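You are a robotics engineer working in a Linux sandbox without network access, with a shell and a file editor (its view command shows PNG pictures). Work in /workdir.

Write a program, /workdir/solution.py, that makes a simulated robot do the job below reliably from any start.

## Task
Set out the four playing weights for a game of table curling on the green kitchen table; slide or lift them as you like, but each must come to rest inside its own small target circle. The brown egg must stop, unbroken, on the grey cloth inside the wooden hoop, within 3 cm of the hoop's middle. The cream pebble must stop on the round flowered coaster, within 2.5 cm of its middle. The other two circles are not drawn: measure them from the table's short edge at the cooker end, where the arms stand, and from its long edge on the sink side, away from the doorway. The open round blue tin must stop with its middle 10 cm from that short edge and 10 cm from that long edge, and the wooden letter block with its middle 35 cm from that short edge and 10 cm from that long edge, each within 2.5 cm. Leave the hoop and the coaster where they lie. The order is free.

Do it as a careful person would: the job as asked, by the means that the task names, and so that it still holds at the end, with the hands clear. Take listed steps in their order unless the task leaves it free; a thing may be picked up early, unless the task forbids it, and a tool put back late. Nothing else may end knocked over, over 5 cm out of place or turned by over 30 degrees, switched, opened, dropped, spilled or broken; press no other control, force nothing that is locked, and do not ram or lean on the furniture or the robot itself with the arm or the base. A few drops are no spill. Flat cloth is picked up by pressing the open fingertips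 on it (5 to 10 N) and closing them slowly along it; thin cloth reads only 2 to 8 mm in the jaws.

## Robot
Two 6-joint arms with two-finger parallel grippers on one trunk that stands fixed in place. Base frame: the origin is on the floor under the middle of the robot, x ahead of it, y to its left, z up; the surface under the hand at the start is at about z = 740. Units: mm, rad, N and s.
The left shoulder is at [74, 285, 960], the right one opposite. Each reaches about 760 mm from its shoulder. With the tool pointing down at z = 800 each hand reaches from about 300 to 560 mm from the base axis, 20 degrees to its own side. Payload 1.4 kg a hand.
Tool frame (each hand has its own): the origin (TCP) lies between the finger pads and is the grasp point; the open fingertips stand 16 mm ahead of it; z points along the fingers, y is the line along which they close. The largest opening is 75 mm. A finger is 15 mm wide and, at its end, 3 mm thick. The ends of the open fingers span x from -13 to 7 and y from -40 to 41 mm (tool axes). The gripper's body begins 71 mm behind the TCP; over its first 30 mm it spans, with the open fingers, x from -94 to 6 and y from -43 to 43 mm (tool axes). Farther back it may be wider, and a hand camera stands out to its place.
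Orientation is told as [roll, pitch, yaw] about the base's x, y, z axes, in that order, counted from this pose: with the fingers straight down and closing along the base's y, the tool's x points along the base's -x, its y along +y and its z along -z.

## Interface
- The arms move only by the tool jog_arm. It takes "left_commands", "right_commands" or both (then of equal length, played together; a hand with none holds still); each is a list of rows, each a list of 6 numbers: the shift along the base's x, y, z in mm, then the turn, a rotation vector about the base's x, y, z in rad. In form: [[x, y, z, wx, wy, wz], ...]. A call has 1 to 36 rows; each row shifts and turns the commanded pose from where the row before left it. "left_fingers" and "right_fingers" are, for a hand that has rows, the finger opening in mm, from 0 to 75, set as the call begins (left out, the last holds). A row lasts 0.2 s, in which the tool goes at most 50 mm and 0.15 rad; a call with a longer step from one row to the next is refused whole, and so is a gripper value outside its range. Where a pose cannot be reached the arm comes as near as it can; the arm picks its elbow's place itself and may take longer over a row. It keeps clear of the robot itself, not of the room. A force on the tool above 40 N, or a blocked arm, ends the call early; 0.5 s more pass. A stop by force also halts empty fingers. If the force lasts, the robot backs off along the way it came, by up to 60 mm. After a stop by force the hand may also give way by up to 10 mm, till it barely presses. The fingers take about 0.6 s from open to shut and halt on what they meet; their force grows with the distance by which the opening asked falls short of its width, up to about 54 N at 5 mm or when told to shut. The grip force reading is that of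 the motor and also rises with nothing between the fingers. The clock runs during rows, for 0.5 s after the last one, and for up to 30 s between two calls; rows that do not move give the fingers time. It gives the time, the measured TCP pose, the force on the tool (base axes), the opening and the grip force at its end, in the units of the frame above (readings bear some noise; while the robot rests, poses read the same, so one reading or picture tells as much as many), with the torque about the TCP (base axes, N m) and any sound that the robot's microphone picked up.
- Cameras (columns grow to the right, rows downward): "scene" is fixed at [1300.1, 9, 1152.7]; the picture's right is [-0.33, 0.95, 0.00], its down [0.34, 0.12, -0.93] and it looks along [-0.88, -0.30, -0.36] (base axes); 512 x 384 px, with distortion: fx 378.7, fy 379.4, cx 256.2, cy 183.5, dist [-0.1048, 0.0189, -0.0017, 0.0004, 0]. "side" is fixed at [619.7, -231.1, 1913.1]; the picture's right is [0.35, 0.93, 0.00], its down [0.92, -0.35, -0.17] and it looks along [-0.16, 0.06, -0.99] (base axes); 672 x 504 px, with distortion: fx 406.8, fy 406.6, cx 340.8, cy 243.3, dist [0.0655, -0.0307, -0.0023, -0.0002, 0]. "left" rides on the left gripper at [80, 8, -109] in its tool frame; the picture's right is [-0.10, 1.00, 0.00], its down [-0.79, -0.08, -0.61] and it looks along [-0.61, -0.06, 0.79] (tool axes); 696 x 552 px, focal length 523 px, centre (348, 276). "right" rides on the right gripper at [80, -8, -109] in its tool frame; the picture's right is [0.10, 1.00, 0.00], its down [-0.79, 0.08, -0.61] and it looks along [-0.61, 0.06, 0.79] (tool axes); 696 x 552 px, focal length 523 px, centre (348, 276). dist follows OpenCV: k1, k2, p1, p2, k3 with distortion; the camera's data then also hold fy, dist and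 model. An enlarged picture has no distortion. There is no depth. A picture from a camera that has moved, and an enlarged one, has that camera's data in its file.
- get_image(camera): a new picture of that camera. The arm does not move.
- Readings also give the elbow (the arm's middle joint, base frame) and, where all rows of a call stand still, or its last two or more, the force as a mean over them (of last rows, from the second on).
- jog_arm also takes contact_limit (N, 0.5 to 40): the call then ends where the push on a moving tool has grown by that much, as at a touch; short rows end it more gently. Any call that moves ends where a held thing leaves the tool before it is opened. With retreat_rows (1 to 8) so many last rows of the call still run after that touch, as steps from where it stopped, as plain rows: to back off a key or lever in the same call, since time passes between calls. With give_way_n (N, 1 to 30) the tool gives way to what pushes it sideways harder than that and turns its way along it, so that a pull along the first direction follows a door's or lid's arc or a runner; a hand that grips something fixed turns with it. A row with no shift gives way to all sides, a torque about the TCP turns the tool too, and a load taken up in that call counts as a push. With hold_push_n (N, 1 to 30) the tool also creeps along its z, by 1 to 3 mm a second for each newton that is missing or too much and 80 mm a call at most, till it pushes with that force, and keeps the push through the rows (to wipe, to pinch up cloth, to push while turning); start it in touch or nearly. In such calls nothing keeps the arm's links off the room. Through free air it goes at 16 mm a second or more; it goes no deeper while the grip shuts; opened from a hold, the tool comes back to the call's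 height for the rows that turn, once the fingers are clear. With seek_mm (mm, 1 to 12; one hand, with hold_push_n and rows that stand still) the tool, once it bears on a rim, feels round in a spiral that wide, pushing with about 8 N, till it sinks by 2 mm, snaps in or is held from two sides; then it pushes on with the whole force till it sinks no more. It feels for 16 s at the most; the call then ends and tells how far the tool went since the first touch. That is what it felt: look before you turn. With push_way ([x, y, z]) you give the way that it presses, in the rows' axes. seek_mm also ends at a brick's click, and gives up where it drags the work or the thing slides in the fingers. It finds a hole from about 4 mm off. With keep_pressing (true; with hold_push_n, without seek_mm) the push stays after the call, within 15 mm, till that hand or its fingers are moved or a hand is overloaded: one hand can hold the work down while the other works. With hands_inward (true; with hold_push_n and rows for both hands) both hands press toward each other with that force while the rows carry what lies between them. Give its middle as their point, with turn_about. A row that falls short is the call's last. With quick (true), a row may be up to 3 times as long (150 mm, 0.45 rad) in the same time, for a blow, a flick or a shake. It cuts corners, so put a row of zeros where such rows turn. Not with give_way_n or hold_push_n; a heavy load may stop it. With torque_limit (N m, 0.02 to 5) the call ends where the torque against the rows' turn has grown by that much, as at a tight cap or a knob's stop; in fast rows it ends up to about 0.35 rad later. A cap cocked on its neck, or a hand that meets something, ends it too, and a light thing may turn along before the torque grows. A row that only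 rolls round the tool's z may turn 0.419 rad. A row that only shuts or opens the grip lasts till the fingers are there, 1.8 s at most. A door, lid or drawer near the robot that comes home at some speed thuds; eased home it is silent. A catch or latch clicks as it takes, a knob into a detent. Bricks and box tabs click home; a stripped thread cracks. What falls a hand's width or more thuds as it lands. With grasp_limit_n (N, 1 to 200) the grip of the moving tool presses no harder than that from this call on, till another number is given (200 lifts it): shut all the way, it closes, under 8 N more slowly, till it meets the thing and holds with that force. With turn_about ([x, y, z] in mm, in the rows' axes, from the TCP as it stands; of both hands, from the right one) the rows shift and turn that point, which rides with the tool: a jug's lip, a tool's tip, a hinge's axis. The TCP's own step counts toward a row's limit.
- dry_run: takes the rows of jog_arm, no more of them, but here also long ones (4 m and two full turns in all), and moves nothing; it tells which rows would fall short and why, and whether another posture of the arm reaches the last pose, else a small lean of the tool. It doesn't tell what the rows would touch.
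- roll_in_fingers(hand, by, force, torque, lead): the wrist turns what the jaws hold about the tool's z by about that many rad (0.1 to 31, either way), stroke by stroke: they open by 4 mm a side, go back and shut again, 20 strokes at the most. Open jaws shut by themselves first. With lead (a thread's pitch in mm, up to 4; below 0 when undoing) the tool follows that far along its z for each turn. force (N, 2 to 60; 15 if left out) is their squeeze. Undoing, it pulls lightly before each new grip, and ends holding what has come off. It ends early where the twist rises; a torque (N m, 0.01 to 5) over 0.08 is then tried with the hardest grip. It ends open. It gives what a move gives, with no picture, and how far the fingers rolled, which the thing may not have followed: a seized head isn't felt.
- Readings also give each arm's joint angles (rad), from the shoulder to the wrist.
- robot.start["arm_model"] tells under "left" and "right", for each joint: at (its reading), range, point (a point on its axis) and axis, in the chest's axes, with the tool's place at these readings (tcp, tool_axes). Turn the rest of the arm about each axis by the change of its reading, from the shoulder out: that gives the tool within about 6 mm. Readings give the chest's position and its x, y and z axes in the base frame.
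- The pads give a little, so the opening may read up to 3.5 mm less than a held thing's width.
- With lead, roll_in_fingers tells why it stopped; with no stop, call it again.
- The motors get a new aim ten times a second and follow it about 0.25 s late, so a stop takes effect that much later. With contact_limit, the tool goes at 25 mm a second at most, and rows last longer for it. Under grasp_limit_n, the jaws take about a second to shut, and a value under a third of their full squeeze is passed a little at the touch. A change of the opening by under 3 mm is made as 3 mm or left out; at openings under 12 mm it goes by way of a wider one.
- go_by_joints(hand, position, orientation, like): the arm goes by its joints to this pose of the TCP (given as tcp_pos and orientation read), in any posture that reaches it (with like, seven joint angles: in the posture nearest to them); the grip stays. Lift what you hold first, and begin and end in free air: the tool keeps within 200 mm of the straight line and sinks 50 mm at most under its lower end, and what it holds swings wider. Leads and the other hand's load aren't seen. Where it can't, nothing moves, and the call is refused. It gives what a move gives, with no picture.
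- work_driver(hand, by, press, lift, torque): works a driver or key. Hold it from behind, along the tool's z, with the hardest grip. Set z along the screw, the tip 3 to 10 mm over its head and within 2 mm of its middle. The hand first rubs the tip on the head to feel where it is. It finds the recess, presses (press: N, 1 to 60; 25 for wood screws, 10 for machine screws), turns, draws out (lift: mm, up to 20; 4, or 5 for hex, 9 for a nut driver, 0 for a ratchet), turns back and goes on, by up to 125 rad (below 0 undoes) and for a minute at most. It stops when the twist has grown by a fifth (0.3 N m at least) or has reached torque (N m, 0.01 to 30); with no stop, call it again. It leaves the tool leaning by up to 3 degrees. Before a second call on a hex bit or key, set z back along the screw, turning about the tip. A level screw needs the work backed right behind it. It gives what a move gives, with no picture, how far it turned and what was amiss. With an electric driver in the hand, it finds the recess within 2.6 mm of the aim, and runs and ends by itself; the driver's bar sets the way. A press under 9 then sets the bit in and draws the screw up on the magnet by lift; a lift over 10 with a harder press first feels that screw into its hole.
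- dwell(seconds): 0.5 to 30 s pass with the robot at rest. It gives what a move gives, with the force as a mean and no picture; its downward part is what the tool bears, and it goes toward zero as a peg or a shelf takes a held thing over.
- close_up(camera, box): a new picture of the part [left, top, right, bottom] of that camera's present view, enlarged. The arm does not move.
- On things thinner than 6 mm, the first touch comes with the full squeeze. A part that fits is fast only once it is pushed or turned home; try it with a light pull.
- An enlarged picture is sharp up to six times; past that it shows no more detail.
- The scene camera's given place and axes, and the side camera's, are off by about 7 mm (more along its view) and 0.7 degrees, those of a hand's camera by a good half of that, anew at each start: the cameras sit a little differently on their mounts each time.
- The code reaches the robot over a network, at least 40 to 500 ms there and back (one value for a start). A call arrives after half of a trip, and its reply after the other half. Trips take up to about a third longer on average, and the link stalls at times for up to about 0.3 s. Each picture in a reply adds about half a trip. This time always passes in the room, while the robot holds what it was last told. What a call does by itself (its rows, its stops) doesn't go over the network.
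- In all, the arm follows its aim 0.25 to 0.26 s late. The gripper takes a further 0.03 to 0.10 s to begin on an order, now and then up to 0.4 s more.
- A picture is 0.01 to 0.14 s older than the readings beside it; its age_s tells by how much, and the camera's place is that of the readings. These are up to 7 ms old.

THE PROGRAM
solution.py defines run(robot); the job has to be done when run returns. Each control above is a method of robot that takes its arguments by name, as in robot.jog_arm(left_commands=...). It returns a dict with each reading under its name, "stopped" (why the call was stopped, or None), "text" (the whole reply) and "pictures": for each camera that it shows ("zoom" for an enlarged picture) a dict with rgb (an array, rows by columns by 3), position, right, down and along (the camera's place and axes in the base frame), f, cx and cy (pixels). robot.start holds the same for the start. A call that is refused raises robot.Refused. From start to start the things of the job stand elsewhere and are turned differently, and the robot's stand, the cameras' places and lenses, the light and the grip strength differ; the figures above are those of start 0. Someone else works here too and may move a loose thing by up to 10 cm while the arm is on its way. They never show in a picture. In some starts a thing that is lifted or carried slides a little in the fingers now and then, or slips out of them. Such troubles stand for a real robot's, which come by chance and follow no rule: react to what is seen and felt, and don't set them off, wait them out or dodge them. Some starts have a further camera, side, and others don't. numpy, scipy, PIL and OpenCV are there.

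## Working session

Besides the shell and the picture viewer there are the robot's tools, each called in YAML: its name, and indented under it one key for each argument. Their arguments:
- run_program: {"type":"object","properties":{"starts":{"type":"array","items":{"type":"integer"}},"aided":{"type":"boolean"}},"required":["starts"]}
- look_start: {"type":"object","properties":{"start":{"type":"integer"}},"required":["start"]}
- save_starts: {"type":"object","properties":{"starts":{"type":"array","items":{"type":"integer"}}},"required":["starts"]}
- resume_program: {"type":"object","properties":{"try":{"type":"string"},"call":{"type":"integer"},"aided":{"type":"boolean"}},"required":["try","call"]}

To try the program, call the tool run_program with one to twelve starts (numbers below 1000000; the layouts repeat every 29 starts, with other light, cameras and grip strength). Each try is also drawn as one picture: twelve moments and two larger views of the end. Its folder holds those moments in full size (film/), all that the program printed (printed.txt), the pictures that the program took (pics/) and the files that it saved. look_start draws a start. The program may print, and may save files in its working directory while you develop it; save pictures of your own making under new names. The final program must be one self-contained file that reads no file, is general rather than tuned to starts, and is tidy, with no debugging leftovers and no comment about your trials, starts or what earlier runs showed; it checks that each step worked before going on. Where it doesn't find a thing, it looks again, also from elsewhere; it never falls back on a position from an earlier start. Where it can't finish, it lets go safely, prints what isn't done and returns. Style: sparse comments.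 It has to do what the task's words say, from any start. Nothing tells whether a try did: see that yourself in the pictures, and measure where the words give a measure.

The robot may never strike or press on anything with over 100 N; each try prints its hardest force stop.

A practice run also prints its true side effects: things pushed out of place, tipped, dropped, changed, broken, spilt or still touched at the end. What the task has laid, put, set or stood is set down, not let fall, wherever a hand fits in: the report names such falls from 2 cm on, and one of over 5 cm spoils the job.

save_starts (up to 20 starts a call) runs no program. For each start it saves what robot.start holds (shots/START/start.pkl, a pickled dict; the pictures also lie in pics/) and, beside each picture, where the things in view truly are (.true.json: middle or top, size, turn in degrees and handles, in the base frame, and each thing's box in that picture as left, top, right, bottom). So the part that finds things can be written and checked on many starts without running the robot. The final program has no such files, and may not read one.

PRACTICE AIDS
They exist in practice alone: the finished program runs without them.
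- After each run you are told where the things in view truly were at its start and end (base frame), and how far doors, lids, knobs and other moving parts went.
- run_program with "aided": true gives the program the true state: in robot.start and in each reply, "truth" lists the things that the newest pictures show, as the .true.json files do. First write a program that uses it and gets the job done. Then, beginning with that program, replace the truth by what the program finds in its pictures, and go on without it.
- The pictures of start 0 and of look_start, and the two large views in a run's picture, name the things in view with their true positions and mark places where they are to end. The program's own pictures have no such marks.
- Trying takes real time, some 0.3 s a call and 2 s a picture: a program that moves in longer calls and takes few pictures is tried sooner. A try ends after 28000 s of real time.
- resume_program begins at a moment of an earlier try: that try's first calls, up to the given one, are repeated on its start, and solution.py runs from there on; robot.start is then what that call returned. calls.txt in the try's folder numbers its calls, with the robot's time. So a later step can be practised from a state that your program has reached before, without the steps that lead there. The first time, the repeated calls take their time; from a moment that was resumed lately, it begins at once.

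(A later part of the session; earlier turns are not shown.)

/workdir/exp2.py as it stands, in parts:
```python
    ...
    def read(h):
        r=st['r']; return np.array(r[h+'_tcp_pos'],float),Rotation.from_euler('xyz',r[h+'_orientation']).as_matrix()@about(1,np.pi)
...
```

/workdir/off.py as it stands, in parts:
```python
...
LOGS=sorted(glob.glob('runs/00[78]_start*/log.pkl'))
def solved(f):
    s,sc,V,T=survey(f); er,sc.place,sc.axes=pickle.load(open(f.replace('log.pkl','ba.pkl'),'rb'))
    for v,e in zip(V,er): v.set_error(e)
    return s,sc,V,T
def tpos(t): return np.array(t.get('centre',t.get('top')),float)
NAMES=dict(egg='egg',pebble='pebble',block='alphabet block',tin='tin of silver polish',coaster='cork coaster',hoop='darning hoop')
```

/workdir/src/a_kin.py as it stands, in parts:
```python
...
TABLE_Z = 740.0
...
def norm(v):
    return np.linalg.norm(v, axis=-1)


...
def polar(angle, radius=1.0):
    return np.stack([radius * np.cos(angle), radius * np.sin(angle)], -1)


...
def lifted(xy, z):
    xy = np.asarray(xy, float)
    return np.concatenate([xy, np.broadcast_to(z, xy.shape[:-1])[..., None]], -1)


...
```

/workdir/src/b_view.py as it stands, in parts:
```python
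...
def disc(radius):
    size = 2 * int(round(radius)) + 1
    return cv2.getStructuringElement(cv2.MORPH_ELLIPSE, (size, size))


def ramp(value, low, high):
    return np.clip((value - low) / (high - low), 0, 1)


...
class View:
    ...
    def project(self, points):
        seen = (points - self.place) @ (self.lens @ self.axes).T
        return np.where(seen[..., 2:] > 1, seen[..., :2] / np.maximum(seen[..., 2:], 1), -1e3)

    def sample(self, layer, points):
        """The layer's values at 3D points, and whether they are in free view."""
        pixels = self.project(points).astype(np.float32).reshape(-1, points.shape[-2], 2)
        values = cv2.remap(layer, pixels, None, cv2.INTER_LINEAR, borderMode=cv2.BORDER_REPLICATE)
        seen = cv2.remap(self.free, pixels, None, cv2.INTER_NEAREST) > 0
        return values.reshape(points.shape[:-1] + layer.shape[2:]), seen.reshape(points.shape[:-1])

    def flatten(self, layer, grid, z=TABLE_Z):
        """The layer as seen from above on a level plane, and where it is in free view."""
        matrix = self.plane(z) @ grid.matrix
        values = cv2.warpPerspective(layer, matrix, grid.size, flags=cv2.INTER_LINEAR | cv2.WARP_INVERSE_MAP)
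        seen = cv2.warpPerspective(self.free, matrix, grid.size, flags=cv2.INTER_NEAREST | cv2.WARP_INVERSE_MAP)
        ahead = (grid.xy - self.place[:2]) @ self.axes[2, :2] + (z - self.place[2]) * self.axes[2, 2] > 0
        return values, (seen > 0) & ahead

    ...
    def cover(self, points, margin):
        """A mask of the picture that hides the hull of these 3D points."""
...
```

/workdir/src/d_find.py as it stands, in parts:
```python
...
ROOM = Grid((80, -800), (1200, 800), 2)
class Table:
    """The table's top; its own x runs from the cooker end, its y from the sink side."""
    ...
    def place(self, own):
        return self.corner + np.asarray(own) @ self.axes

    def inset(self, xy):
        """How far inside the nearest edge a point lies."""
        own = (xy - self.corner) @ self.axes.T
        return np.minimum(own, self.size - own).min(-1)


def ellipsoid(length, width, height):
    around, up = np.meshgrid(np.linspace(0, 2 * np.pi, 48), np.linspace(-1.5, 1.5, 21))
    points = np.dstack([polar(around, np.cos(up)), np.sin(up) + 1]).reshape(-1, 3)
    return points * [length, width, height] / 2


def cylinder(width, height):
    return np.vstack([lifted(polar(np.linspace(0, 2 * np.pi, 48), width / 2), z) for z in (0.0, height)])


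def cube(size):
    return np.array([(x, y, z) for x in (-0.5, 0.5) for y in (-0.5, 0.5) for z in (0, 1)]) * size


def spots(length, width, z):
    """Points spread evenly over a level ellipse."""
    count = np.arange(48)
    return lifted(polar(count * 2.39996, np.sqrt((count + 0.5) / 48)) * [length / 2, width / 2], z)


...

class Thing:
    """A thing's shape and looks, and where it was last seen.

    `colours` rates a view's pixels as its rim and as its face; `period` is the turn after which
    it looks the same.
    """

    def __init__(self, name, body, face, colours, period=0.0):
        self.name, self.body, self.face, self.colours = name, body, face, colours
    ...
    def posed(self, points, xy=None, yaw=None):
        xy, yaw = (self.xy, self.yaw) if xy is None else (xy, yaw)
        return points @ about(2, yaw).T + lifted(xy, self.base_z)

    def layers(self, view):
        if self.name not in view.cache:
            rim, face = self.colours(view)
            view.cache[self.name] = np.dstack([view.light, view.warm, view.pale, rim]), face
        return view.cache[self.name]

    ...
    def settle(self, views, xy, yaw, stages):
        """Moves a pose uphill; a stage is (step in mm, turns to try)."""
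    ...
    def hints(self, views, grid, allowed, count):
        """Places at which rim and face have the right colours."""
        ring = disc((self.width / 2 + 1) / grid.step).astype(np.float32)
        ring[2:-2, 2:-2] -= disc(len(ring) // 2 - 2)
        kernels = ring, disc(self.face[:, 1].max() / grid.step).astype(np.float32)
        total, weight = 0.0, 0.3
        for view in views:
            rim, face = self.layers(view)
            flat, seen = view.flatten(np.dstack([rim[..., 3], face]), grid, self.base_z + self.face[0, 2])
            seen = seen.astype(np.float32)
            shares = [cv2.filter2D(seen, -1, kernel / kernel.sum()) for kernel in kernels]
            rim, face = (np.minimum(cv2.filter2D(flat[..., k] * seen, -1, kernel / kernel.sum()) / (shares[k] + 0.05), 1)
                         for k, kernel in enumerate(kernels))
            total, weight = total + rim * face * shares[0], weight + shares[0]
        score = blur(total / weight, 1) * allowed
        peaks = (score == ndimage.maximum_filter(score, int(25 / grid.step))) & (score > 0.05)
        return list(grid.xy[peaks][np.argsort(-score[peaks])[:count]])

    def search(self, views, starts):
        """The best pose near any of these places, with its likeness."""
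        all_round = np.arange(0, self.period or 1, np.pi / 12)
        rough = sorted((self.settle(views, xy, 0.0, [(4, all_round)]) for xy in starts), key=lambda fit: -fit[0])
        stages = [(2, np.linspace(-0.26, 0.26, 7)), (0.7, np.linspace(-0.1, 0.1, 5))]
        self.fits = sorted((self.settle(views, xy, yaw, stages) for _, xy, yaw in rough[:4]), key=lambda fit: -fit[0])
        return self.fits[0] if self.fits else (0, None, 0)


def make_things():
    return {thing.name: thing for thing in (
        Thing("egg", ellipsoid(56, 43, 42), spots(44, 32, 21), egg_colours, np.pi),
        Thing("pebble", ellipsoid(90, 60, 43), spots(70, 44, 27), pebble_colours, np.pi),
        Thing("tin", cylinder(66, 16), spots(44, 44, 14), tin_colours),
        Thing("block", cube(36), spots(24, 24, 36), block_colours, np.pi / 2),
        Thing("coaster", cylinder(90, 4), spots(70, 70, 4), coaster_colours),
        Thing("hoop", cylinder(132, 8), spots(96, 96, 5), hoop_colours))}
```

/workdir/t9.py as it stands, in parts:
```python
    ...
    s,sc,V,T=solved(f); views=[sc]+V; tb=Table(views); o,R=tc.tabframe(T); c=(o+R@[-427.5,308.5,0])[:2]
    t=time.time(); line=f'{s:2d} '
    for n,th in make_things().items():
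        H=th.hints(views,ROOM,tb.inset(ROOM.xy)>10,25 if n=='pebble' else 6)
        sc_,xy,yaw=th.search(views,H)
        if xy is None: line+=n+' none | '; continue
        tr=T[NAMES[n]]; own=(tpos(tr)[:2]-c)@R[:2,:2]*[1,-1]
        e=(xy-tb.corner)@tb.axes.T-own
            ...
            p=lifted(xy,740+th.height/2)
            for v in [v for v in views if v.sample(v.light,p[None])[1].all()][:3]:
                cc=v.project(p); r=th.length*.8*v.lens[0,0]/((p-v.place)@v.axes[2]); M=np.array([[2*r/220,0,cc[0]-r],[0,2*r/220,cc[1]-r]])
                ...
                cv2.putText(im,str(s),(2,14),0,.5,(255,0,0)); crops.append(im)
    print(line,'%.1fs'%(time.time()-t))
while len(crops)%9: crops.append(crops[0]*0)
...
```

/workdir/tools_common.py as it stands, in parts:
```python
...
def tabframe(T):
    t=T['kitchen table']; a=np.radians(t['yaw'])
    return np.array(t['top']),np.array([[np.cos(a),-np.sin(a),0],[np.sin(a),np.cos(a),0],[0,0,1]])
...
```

View /workdir/pics/a.png

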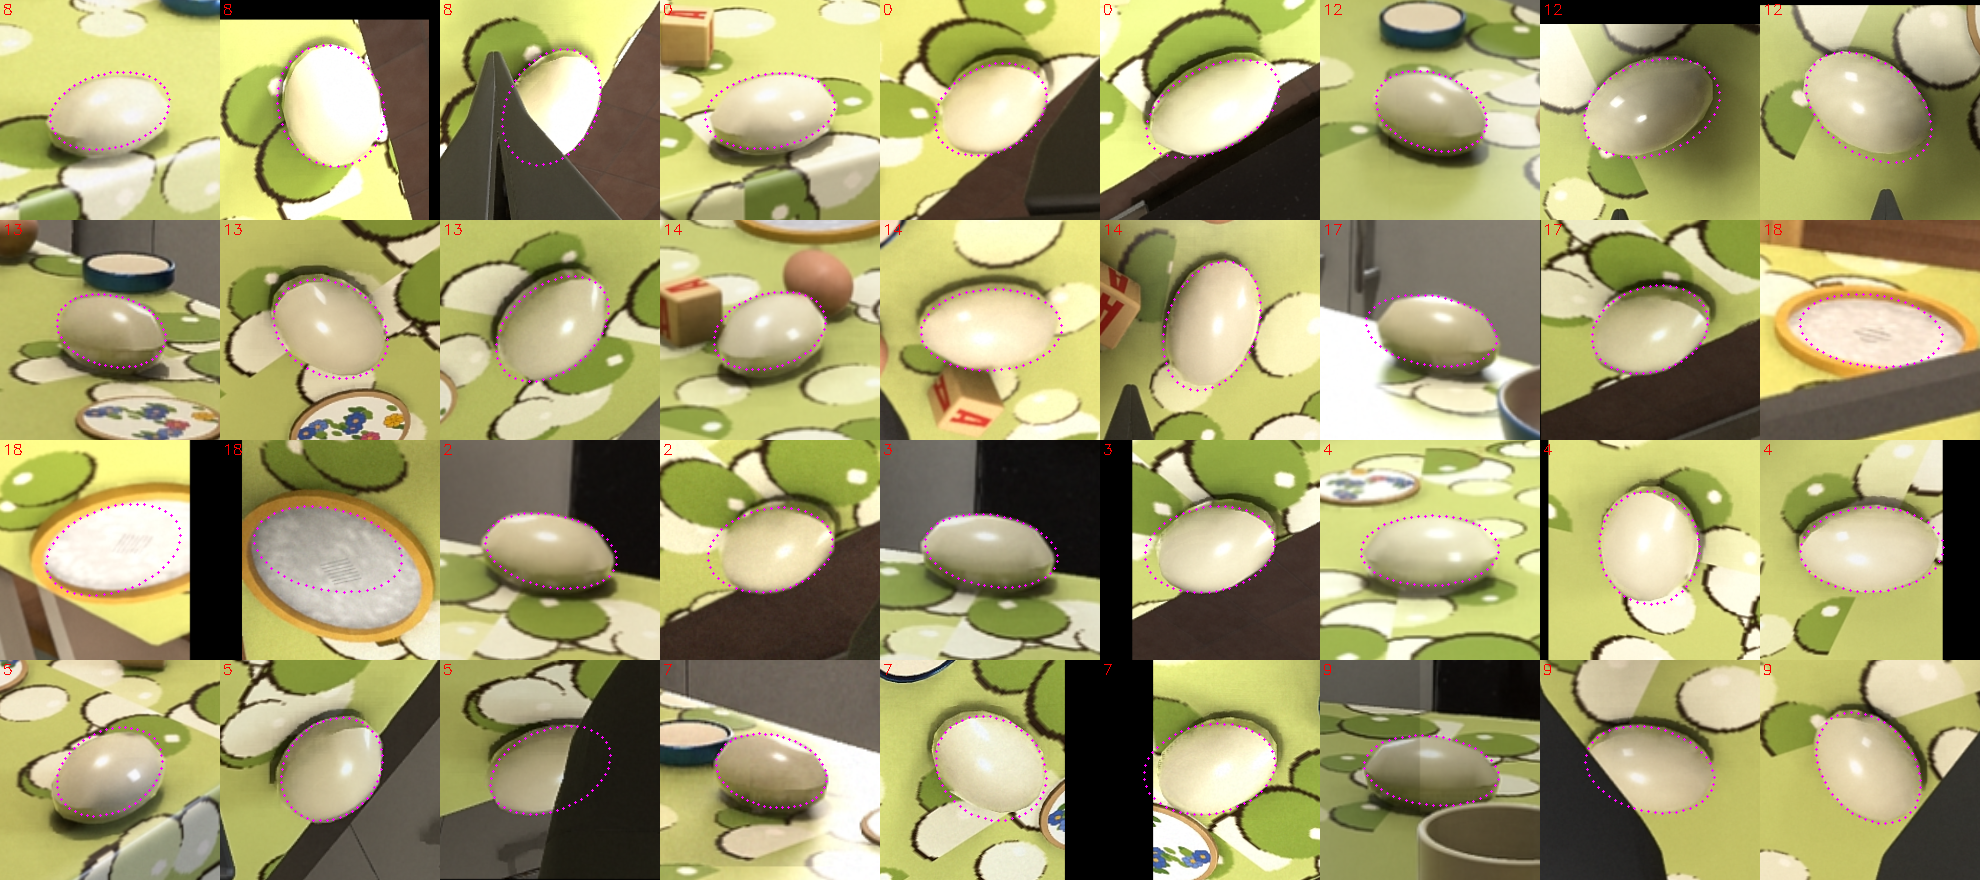

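```bash
cd /workdir && cat > t10.py <<'E'
exec(open('off.py').read())
from scipy.optimize import minimize
name=sys.argv[1]
D=[]
for f in LOGS:
    s,sc,V,T=solved(f)
    if s in(18,): continue
    views=[sc]+V; tb=Table(views); o,R=tc.tabframe(T); c=(o+R@[-427.5,308.5,0])[:2]
    tr=T[NAMES[name]]; own=(tpos(tr)[:2]-c)@R[:2,:2]*[1,-1]; xy=tb.place(own)
    th=make_things()[name]
    vs=[v for v in views if v.sample(v.light,lifted(xy,760.)[None])[1].all()][:4]
    for v in vs:
        th.layers(v)
        for k in 'rgb smooth light warm pale bright blue green'.split(): setattr(v,k,None)
    D.append([vs,xy,np.radians(tr['yaw']),np.radians(tr['yaw']),xy])
def body(p):
    L,W,H,z,e,k=p
    t,a=np.meshgrid(np.cos(np.linspace(0,np.pi,25)),np.linspace(0,2*np.pi,33)[:-1])
    r=np.sqrt(1-np.abs(t)**e)*(1+k*t)
    return np.stack([t*L/2,r*np.cos(a)*W/2,r*np.sin(a)*H/2+z],-1).reshape(-1,3)
def score(p,upd=False):
    th.body=body(p); out=[]
    for d in D:
        s,xy,yaw=th.settle(d[0],d[1],d[2],([(2,np.linspace(-.1,.1,3))] if upd else [])+[(.7,np.linspace(-.05,.05,3))])
        if upd: d[1],d[2]=xy,yaw
        out.append(s)
    return np.mean(out)
p=np.array([th.length,th.width,th.height,th.height/2,2,0.]); st=np.array([3,2,2,1,.15,.05])
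for it in range(5):
    b=score(p,True); print(np.round(p,2).tolist(),round(b,3))
    for i in range(6):
        for sg in(-1,1):
            q=p.copy(); q[i]+=sg*st[i]; v=score(q)
            if v>b: p,b=q,v; break
    if it>=2: st*=.6
print(np.round(p,2).tolist(),[round(np.degrees(d[2]-d[3])) for d in D],np.array([d[1]-d[4] for d in D]).T)
E
python t10.py pebble & python t10.py egg; wait
```

```text
[89.9, 59.97, 42.89, 21.45, 2.0, 0.0] 0.46
[86.9, 57.97, 40.89, 21.45, 1.85, 0.05] 0.536
[83.9, 57.97, 40.89, 22.45, 1.85, 0.05] 0.539
[83.9, 55.97, 40.89, 22.45, 2.0, 0.05] 0.543
[83.9, 55.97, 39.69, 22.45, 2.09, 0.05] 0.544
[83.9, 55.97, 39.69, 22.09, 2.09, 0.07] [1, 2, 0, -2, 0, -2, 0, -1, 0, 3, -3, 0] [[-5.1  2.1 -6.1  1.  -3.4 -3.9 -4.8 -4.2 -1.8 -1.9 -6.1 -0.5]
 [ 1.4  1.6 -7.1  0.9  1.4  1.9  3.6  1.7  0.9 -0.5  2.9  3. ]]
[55.94, 42.98, 41.89, 20.95, 2.0, 0.0] 0.666
[55.94, 42.98, 41.89, 20.95, 2.0, -0.05] 0.677
[55.94, 42.98, 41.89, 20.95, 2.0, -0.1] 0.682
[55.94, 42.98, 41.89, 20.95, 2.0, -0.15] 0.681
[55.94, 42.98, 40.69, 20.95, 2.09, -0.12] 0.685
[55.94, 42.26, 40.69, 21.31, 2.14, -0.1] [-4, 0, -6, 2, 1, 3, 0, 2, 0, 0, 4, -6] [[-0.9  2.5 -2.4 -0.2 -1.  -0.5 -2.  -0.4 -0.4  0.6 -2.2 -0.6]
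 [ 2.2  0.4 -2.   0.8  0.8  1.4  2.9  2.9 -0.4  0.6  1.7  1.3]]
```

```bash
cd /workdir && cat >> src/d_find.py <<'E'


def tall_things(views, table):
    """Where tall things stand: columns through which no view sees plain cloth."""
    blocked = []
    for height in (4, 30, 58):
        clear, watched = table.inset(ROOM.xy) < 0, False
        for view in views:
            plain = ramp(view.warm, 0.05, 0.02) * ramp(view.pale, 0.2, 0.1) * ramp(view.bright, -0.7, -0.4) * view.green
            plain, seen = view.flatten(plain, ROOM, TABLE_Z + height)
            clear |= seen & (plain > 0.6)
            watched |= seen
        blocked.append(~clear & watched)
    core = cv2.morphologyEx(np.all(blocked, axis=0).astype(np.uint8), cv2.MORPH_OPEN, disc(24 / ROOM.step))
    return (cv2.dilate(core, disc(45 / ROOM.step)) > 0) & blocked[-1], core, blocked
E
cat > t11.py <<'E'
exec(open('off.py').read())
out=[]
for f in LOGS:
    s,sc,V,T=solved(f); views=[sc]+V; tb=Table(views)
    tall,core,bl=tall_things(views,tb)
    im=np.dstack([bl[2]*70+core*185,bl[0]*90,tall*255]).astype(np.uint8)
    for n,t in T.items():
        if n in NAMES.values() or n in('mug','cereal bowl'):
            cv2.circle(im,tuple(((tpos(t)[:2]-ROOM.low)/2).astype(int).tolist()),int(min(t['size'][:2])/4),(255,255,0),1)
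    A=np.r_[np.c_[tb.axes.T*2,tb.place([-20,-20])],[[0,0,1]]]
    im=cv2.warpPerspective(im,np.linalg.inv(ROOM.matrix)@A,(460,330),flags=cv2.WARP_INVERSE_MAP); cv2.putText(im,str(s),(2,14),0,.5,(255,255,255)); out.append(im)
while len(out)%4: out.append(out[0]*0)
cv2.imwrite('pics/a.png',np.vstack([np.hstack(out[i:i+4]) for i in range(0,len(out),4)])[...,::-1])
E
python t11.py
```

```text
(no output)
```

View /workdir/pics/a.png

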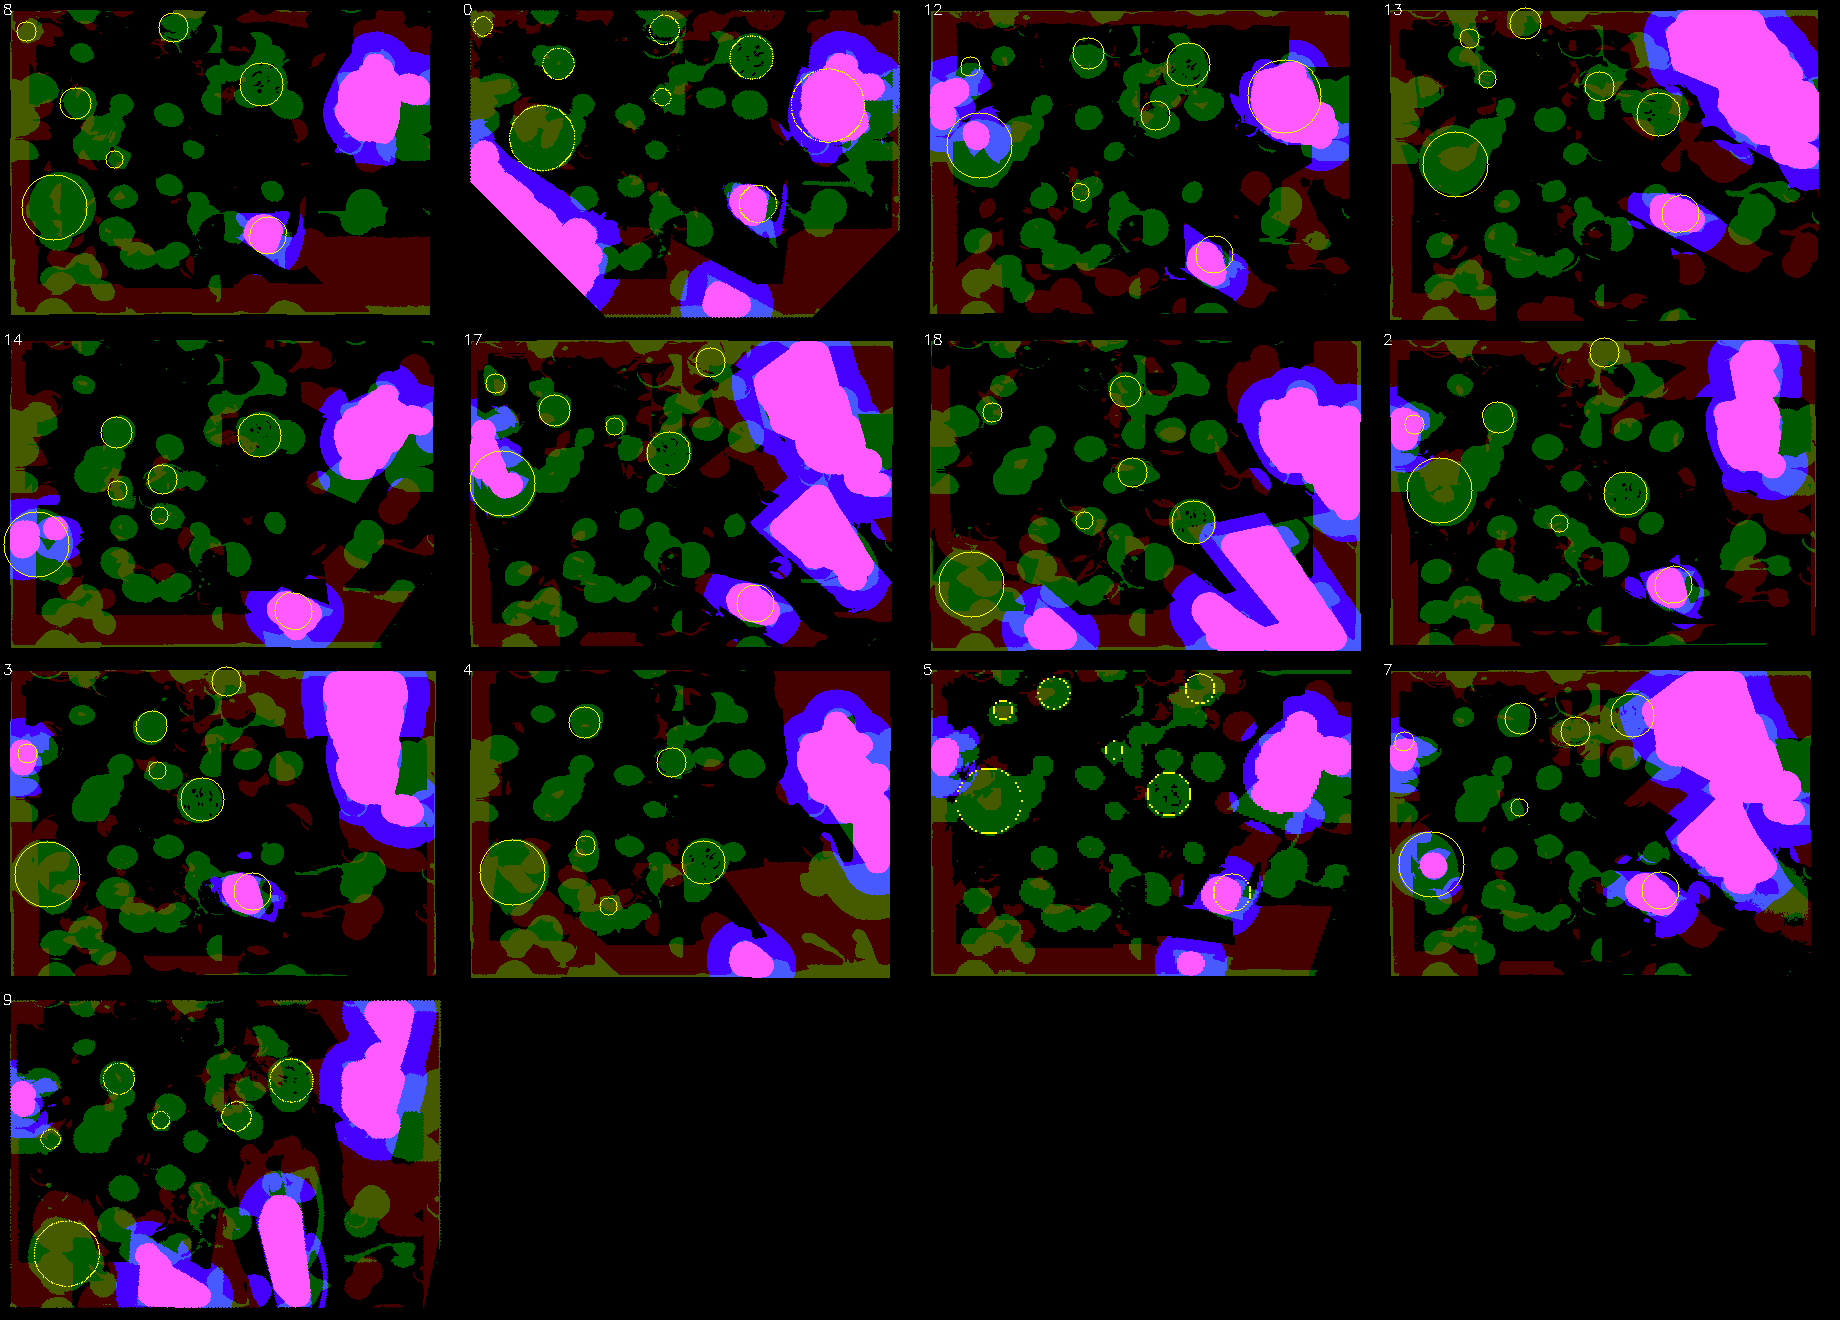

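```bash
cd /workdir && python - <<'E'
s=open('src/d_find.py').read()
s=s[:s.index("\n\ndef tall_things")]
s=s.replace("""def cylinder(width, height):
    return np.vstack([lifted(polar(np.linspace(0, 2 * np.pi, 48), width / 2), z) for z in (0.0, height)])
""","""def turned(*profile):
    \"\"\"A round body from its (width, height) pairs.\"\"\"
    return np.vstack([lifted(polar(np.linspace(0, 2 * np.pi, 48), width / 2), float(z)) for width, z in profile])
""")
s=s.replace("cylinder(66, 16)","turned((66, 0), (66, 16))").replace("cylinder(90, 4)","turned((90, 0), (90, 4))").replace("cylinder(132, 8)","turned((132, 0), (132, 8))")
s=s.replace("ellipsoid(90, 60, 43), spots(70, 44, 27)","ellipsoid(85, 57, 42), spots(66, 42, 26)")
s=s.replace("disc((self.width / 2 + 1) / grid.step)","disc((self.width / 2 - 1) / grid.step)")
a=s.index("def make_things")
s=s[:a]+'''def make_things():
    return {thing.name: thing for thing in (
        Thing("bowl", turned((70, 0), (118, 22), (142, 46), (150, 68)), spots(90, 90, 22), bowl_colours),
        Thing("mug", turned((78, 0), (78, 95)), spots(60, 60, 40), mug_colours),
        Thing("hoop", turned((132, 0), (132, 8)), spots(96, 96, 5), hoop_colours),
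        Thing("coaster", turned((90, 0), (90, 4)), spots(70, 70, 4), coaster_colours),
        Thing("tin", turned((66, 0), (66, 16)), spots(44, 44, 14), tin_colours),
        Thing("egg", ellipsoid(56, 43, 42), spots(44, 32, 21), egg_colours, np.pi),
        Thing("block", cube(36), spots(24, 24, 36), block_colours, np.pi / 2),
        Thing("pebble", ellipsoid(85, 57, 42), spots(66, 42, 26), pebble_colours, np.pi))}
'''
s=s.replace('''class Thing:''','''def bowl_colours(view):
    blue = ramp(view.blue, 0.1, 0.3)
    return 0.5 + 0.5 * blue, 1.5 * blue


def mug_colours(view):
    lines = cv2.morphologyEx(view.bright, cv2.MORPH_BLACKHAT, disc(5))
    plain = ramp(view.warm, 0.22, 0.16) * ramp(view.warm, -0.04, 0.02) * ramp(view.blue, -0.05, -0.15)
    return plain, plain * ramp(view.pale, 0.0, 0.15) * ramp(lines, 0.2, 0.1)


class Thing:''')
open('src/d_find.py','w').write(s)
s=open('t9.py').read()
s=s.replace("""        H=th.hints(views,ROOM,tb.inset(ROOM.xy)>10,25 if n=='pebble' else 6)""","""        H=th.hints(views,ROOM,allowed,25 if n in('pebble','mug') else 6)""")
s=s.replace("line=f'{s:2d} '","line=f'{s:2d} '; allowed=tb.inset(ROOM.xy)>10")
s=s.replace("""        tr=T[NAMES[n]];""","""        allowed&=norm(ROOM.xy-xy)>th.width/2+10
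        if n in('bowl','mug'):
            for v in views: v.free[v.cover(th.posed(th.body*[1,1,1.3 if n=='bowl' else 1],xy,0),3)>0]=0
        tr=T.get(dict(NAMES,mug='mug',bowl='cereal bowl')[n],dict(centre=[0,0,0]));""")
s=s.replace("if v.sample(v.light,p[None])[1].all()]","if (v.project(p)>0).all() and (v.project(p)<v.free.shape[::-1]).all()]")
open('t9.py','w').write(s)
E
python t9.py mug
```

```text
 8 bow 0.35/0.04 #0 (906,-68) | mug 0.17/0.15 #17 (210,122) | hoo 0.61/0.07 #0 (2,-5) | coa 0.38/0.00 #0 (-3,-2) | tin 0.40/0.07 #0 (-2,-2) | egg 0.64/0.26 #0 (-0,-3) -7d | blo 0.32/0.13 #0 (-2,-5) 2d | peb 0.57/0.30 #0 (-4,-2) 1d |  14.1s
 0 bow 0.24/0.03 #0 (-0,-1) | mug 0.44/0.20 #2 (-16,-1) | hoo 0.55/0.08 #0 (5,1) | coa 0.58/0.00 #0 (2,-1) | tin 0.44/0.00 #0 (2,-1) | egg 0.62/0.32 #0 (2,-3) -2d | blo 0.35/0.12 #0 (3,-2) 1d | peb 0.54/0.27 #0 (2,-3) -2d |  12.8s
12 bow 0.23/0.02 #1 (-10,-8) | mug 0.23/0.21 #3 (245,-288) | hoo 0.62/0.17 #0 (-3,-7) | coa 0.52/0.03 #0 (-6,-4) | tin 0.44/0.00 #0 (-4,-3) | egg 0.65/0.18 #0 (-1,-3) -6d | blo 0.30/0.03 #0 (-6,-4) 0d | peb 0.57/0.27 #0 (-6,-6) 0d |  12.6s
13 bow 0.27/0.03 #1 (906,23) | mug 0.25/0.00 #14 (185,-390) | hoo 0.72/0.16 #0 (-0,-3) | coa 0.42/0.05 #0 (5,-0) | tin 0.40/0.07 #0 (2,-2) | egg 0.68/0.17 #0 (-1,-1) 1d | blo 0.47/0.03 #0 (-0,-0) -0d | peb 0.51/0.34 #0 (3,-1) -3d |  12.6s
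14 bow 0.31/0.00 #0 (910,81) | mug 0.32/0.22 #3 (-19,-1) | hoo 0.65/0.13 #0 (-3,-4) | coa 0.42/0.09 #0 (0,-2) | tin 0.36/0.03 #0 (-1,-1) | egg 0.66/0.25 #0 (-1,-2) -0d | blo 0.47/0.15 #0 (-1,-1) -1d | peb 0.52/0.32 #0 (-2,-1) 0d |  12.8s
17 bow 0.27/0.22 #1 (947,-51) | mug 0.25/0.23 #4 (256,-254) | hoo 0.69/0.15 #0 (-1,2) | coa 0.38/0.04 #0 (-1,-3) | tin 0.43/0.00 #0 (-1,-2) | egg 0.64/0.20 #0 (-0,-0) 3d | blo 0.33/0.04 #0 (1,-3) 1d | peb 0.45/0.16 #0 (-3,-2) 1d |  12.6s
18 bow 0.33/0.00 #2 (918,34) | mug 0.25/0.23 #1 (738,368) | hoo 0.57/0.12 #0 (-1,2) | coa 0.27/0.00 #0 (9,3) | tin 0.25/0.00 #0 (10,2) | egg 0.36/0.33 #0 (2,487) 60d | blo 0.27/0.00 #0 (4,4) 0d | peb 0.52/0.27 #0 (4,2) -2d |  12.5s
 2 bow 0.28/0.03 #0 (907,24) | mug 0.28/0.25 #8 (234,-278) | hoo 0.65/0.19 #0 (1,-1) | coa 0.37/0.00 #0 (-3,-6) | tin 0.37/0.06 #0 (-3,-3) | egg 0.65/0.24 #0 (-1,-3) 0d | blo 0.34/0.00 #0 (-4,-5) 5d | peb 0.57/0.32 #0 (-3,-4) -2d |  12.2s
 3 bow 0.32/0.03 #0 (904,73) | mug 0.36/0.21 #6 (-19,-4) | hoo 0.66/0.17 #0 (-3,-7) | coa 0.47/0.06 #0 (-2,-4) | tin 0.35/0.00 #0 (-2,-3) | egg 0.65/0.23 #0 (0,-3) -3d | blo 0.29/0.07 #0 (-1,-3) -0d | peb 0.55/0.23 #0 (-2,-2) -1d |  12.9s
 4 bow 0.31/0.31 #1 (923,62) | mug 0.45/0.19 #0 (753,425) | hoo 0.70/0.11 #0 (1,4) | coa 0.47/0.00 #0 (0,1) | tin 0.56/0.05 #0 (0,1) | egg 0.68/0.34 #0 (-0,1) -0d | blo 0.39/0.15 #0 (0,3) 1d | peb 0.56/0.16 #0 (-0,-1) 0d |  12.2s
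 5 bow 0.20/0.03 #0 (909,70) | mug 0.46/0.29 #1 (-22,0) | hoo 0.70/0.15 #0 (3,-1) | coa 0.54/0.03 #0 (-1,0) | tin 0.44/0.00 #0 (1,-0) | egg 0.66/0.28 #0 (-0,-0) 0d | blo 0.34/0.11 #0 (1,-1) 3d | peb 0.47/0.31 #0 (-3,2) 6d |  12.8s
 7 bow 0.27/0.24 #0 (891,2) | mug 0.27/0.25 #2 (308,-438) | hoo 0.68/0.18 #0 (-5,-4) | coa 0.26/0.00 #0 (-3,-2) | tin 0.31/0.03 #0 (-4,-2) | egg 0.69/0.25 #0 (-1,-1) 6d | blo 0.34/0.03 #0 (-2,-4) 1d | peb 0.51/0.28 #0 (-4,-3) -2d |  12.8s
 9 bow 0.32/0.02 #2 (813,315) | mug 0.25/0.22 #0 (633,525) | hoo 0.67/0.11 #0 (-2,3) | coa 0.39/0.09 #0 (3,2) | tin 0.53/0.10 #0 (2,-2) | egg 0.69/0.18 #0 (-0,-2) -6d | blo 0.37/0.08 #0 (2,-2) -3d | peb 0.51/0.25 #0 (3,-2) -3d |  12.9s
```

View /workdir/pics/a.png

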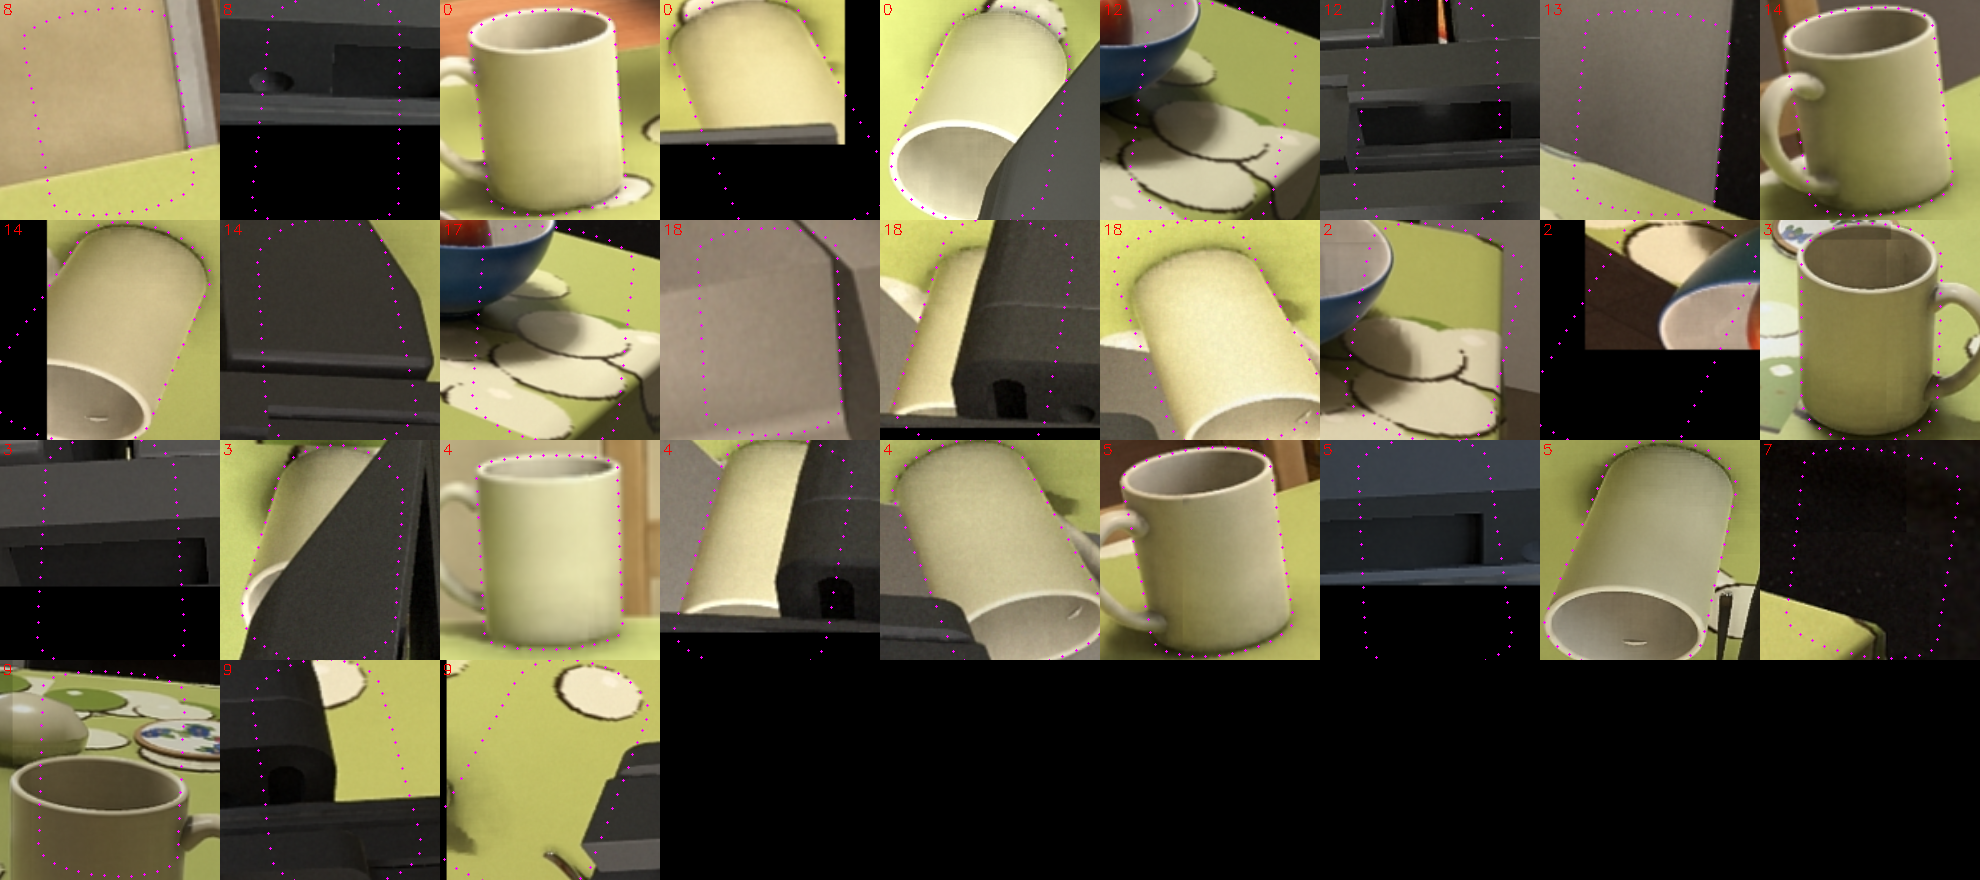

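```bash
cd /workdir && python - <<'E'
s=open('src/d_find.py').read()
a=s.index("def mug_colours"); b=s.index("class Thing:")
s=s[:a]+'''def mug_colours(view):
    smooth = ramp(cv2.dilate(cv2.morphologyEx(view.bright, cv2.MORPH_BLACKHAT, disc(5)), disc(3)), 0.25, 0.12)
    plain = ramp(view.warm, 0.28, 0.2) * ramp(view.warm, -0.04, 0.0) * ramp(view.bright, -1.7, -1.3) * smooth
    return plain, plain * ramp(view.warm, 0.04, 0.09) * ramp(view.pale, 0.1, 0.2) * ramp(view.blue, -0.05, -0.15)


'''+s[b:]
s=s.replace("spots(60, 60, 40), mug","spots(56, 56, 95), mug")
open('src/d_find.py','w').write(s)
s=open('t9.py').read()
s=s.replace("if n in('bowl','mug'):\n            for v","if n in('bowl',):\n            for v")
s=s.replace("H=th.hints(views,ROOM,allowed,","H=th.hints(views,ROOM,allowed&(tb.inset(ROOM.xy)>th.width*.35)&(norm(ROOM.xy)<(900 if n=='mug' else 1200)),")
s=s.replace("        if xy is None","        if n==sys.argv[1] and '-' in sys.argv: pass\n        if xy is None")
s=s.replace("    print(line,","        if n=='mug'==sys.argv[1]: break\n    print(line,")
open('t9.py','w').write(s)
E
python t9.py mug
```

```text
 8 bow 0.35/0.04 #0 (906,-68) | mug 0.19/0.12 #4 (-13,-4) |  2.7s
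 0 bow 0.24/0.03 #0 (-0,-1) | mug 0.08/0.00 #18 (120,97) |  2.4s
12 bow 0.23/0.02 #1 (-10,-8) | mug 0.21/0.08 #0 (-23,2) |  2.5s
13 bow 0.27/0.03 #1 (906,23) | mug 0.20/0.12 #3 (-27,-6) |  2.3s
14 bow 0.31/0.00 #0 (910,81) | mug 0.30/0.16 #1 (-22,1) |  2.5s
17 bow 0.27/0.22 #1 (947,-51) | mug 0.13/0.12 #7 (-9,-1) |  2.6s
18 bow 0.33/0.00 #2 (918,34) | mug 0.09/0.08 #0 (540,357) |  2.6s
 2 bow 0.28/0.03 #0 (907,24) | mug 0.22/0.11 #0 (-16,-4) |  2.2s
 3 bow 0.32/0.03 #0 (904,73) | mug 0.27/0.08 #0 (-17,-4) |  2.6s
 4 bow 0.31/0.31 #1 (923,62) | mug 0.08/0.00 #4 (860,245) |  2.5s
 5 bow 0.20/0.03 #0 (909,70) | mug 0.23/0.12 #2 (-21,1) |  2.6s
 7 bow 0.27/0.24 #0 (891,2) | mug 0.16/0.10 #2 (-21,-6) |  2.5s
 9 bow 0.32/0.02 #2 (813,315) | mug 0.16/0.10 #14 (648,661) |  2.6s
```

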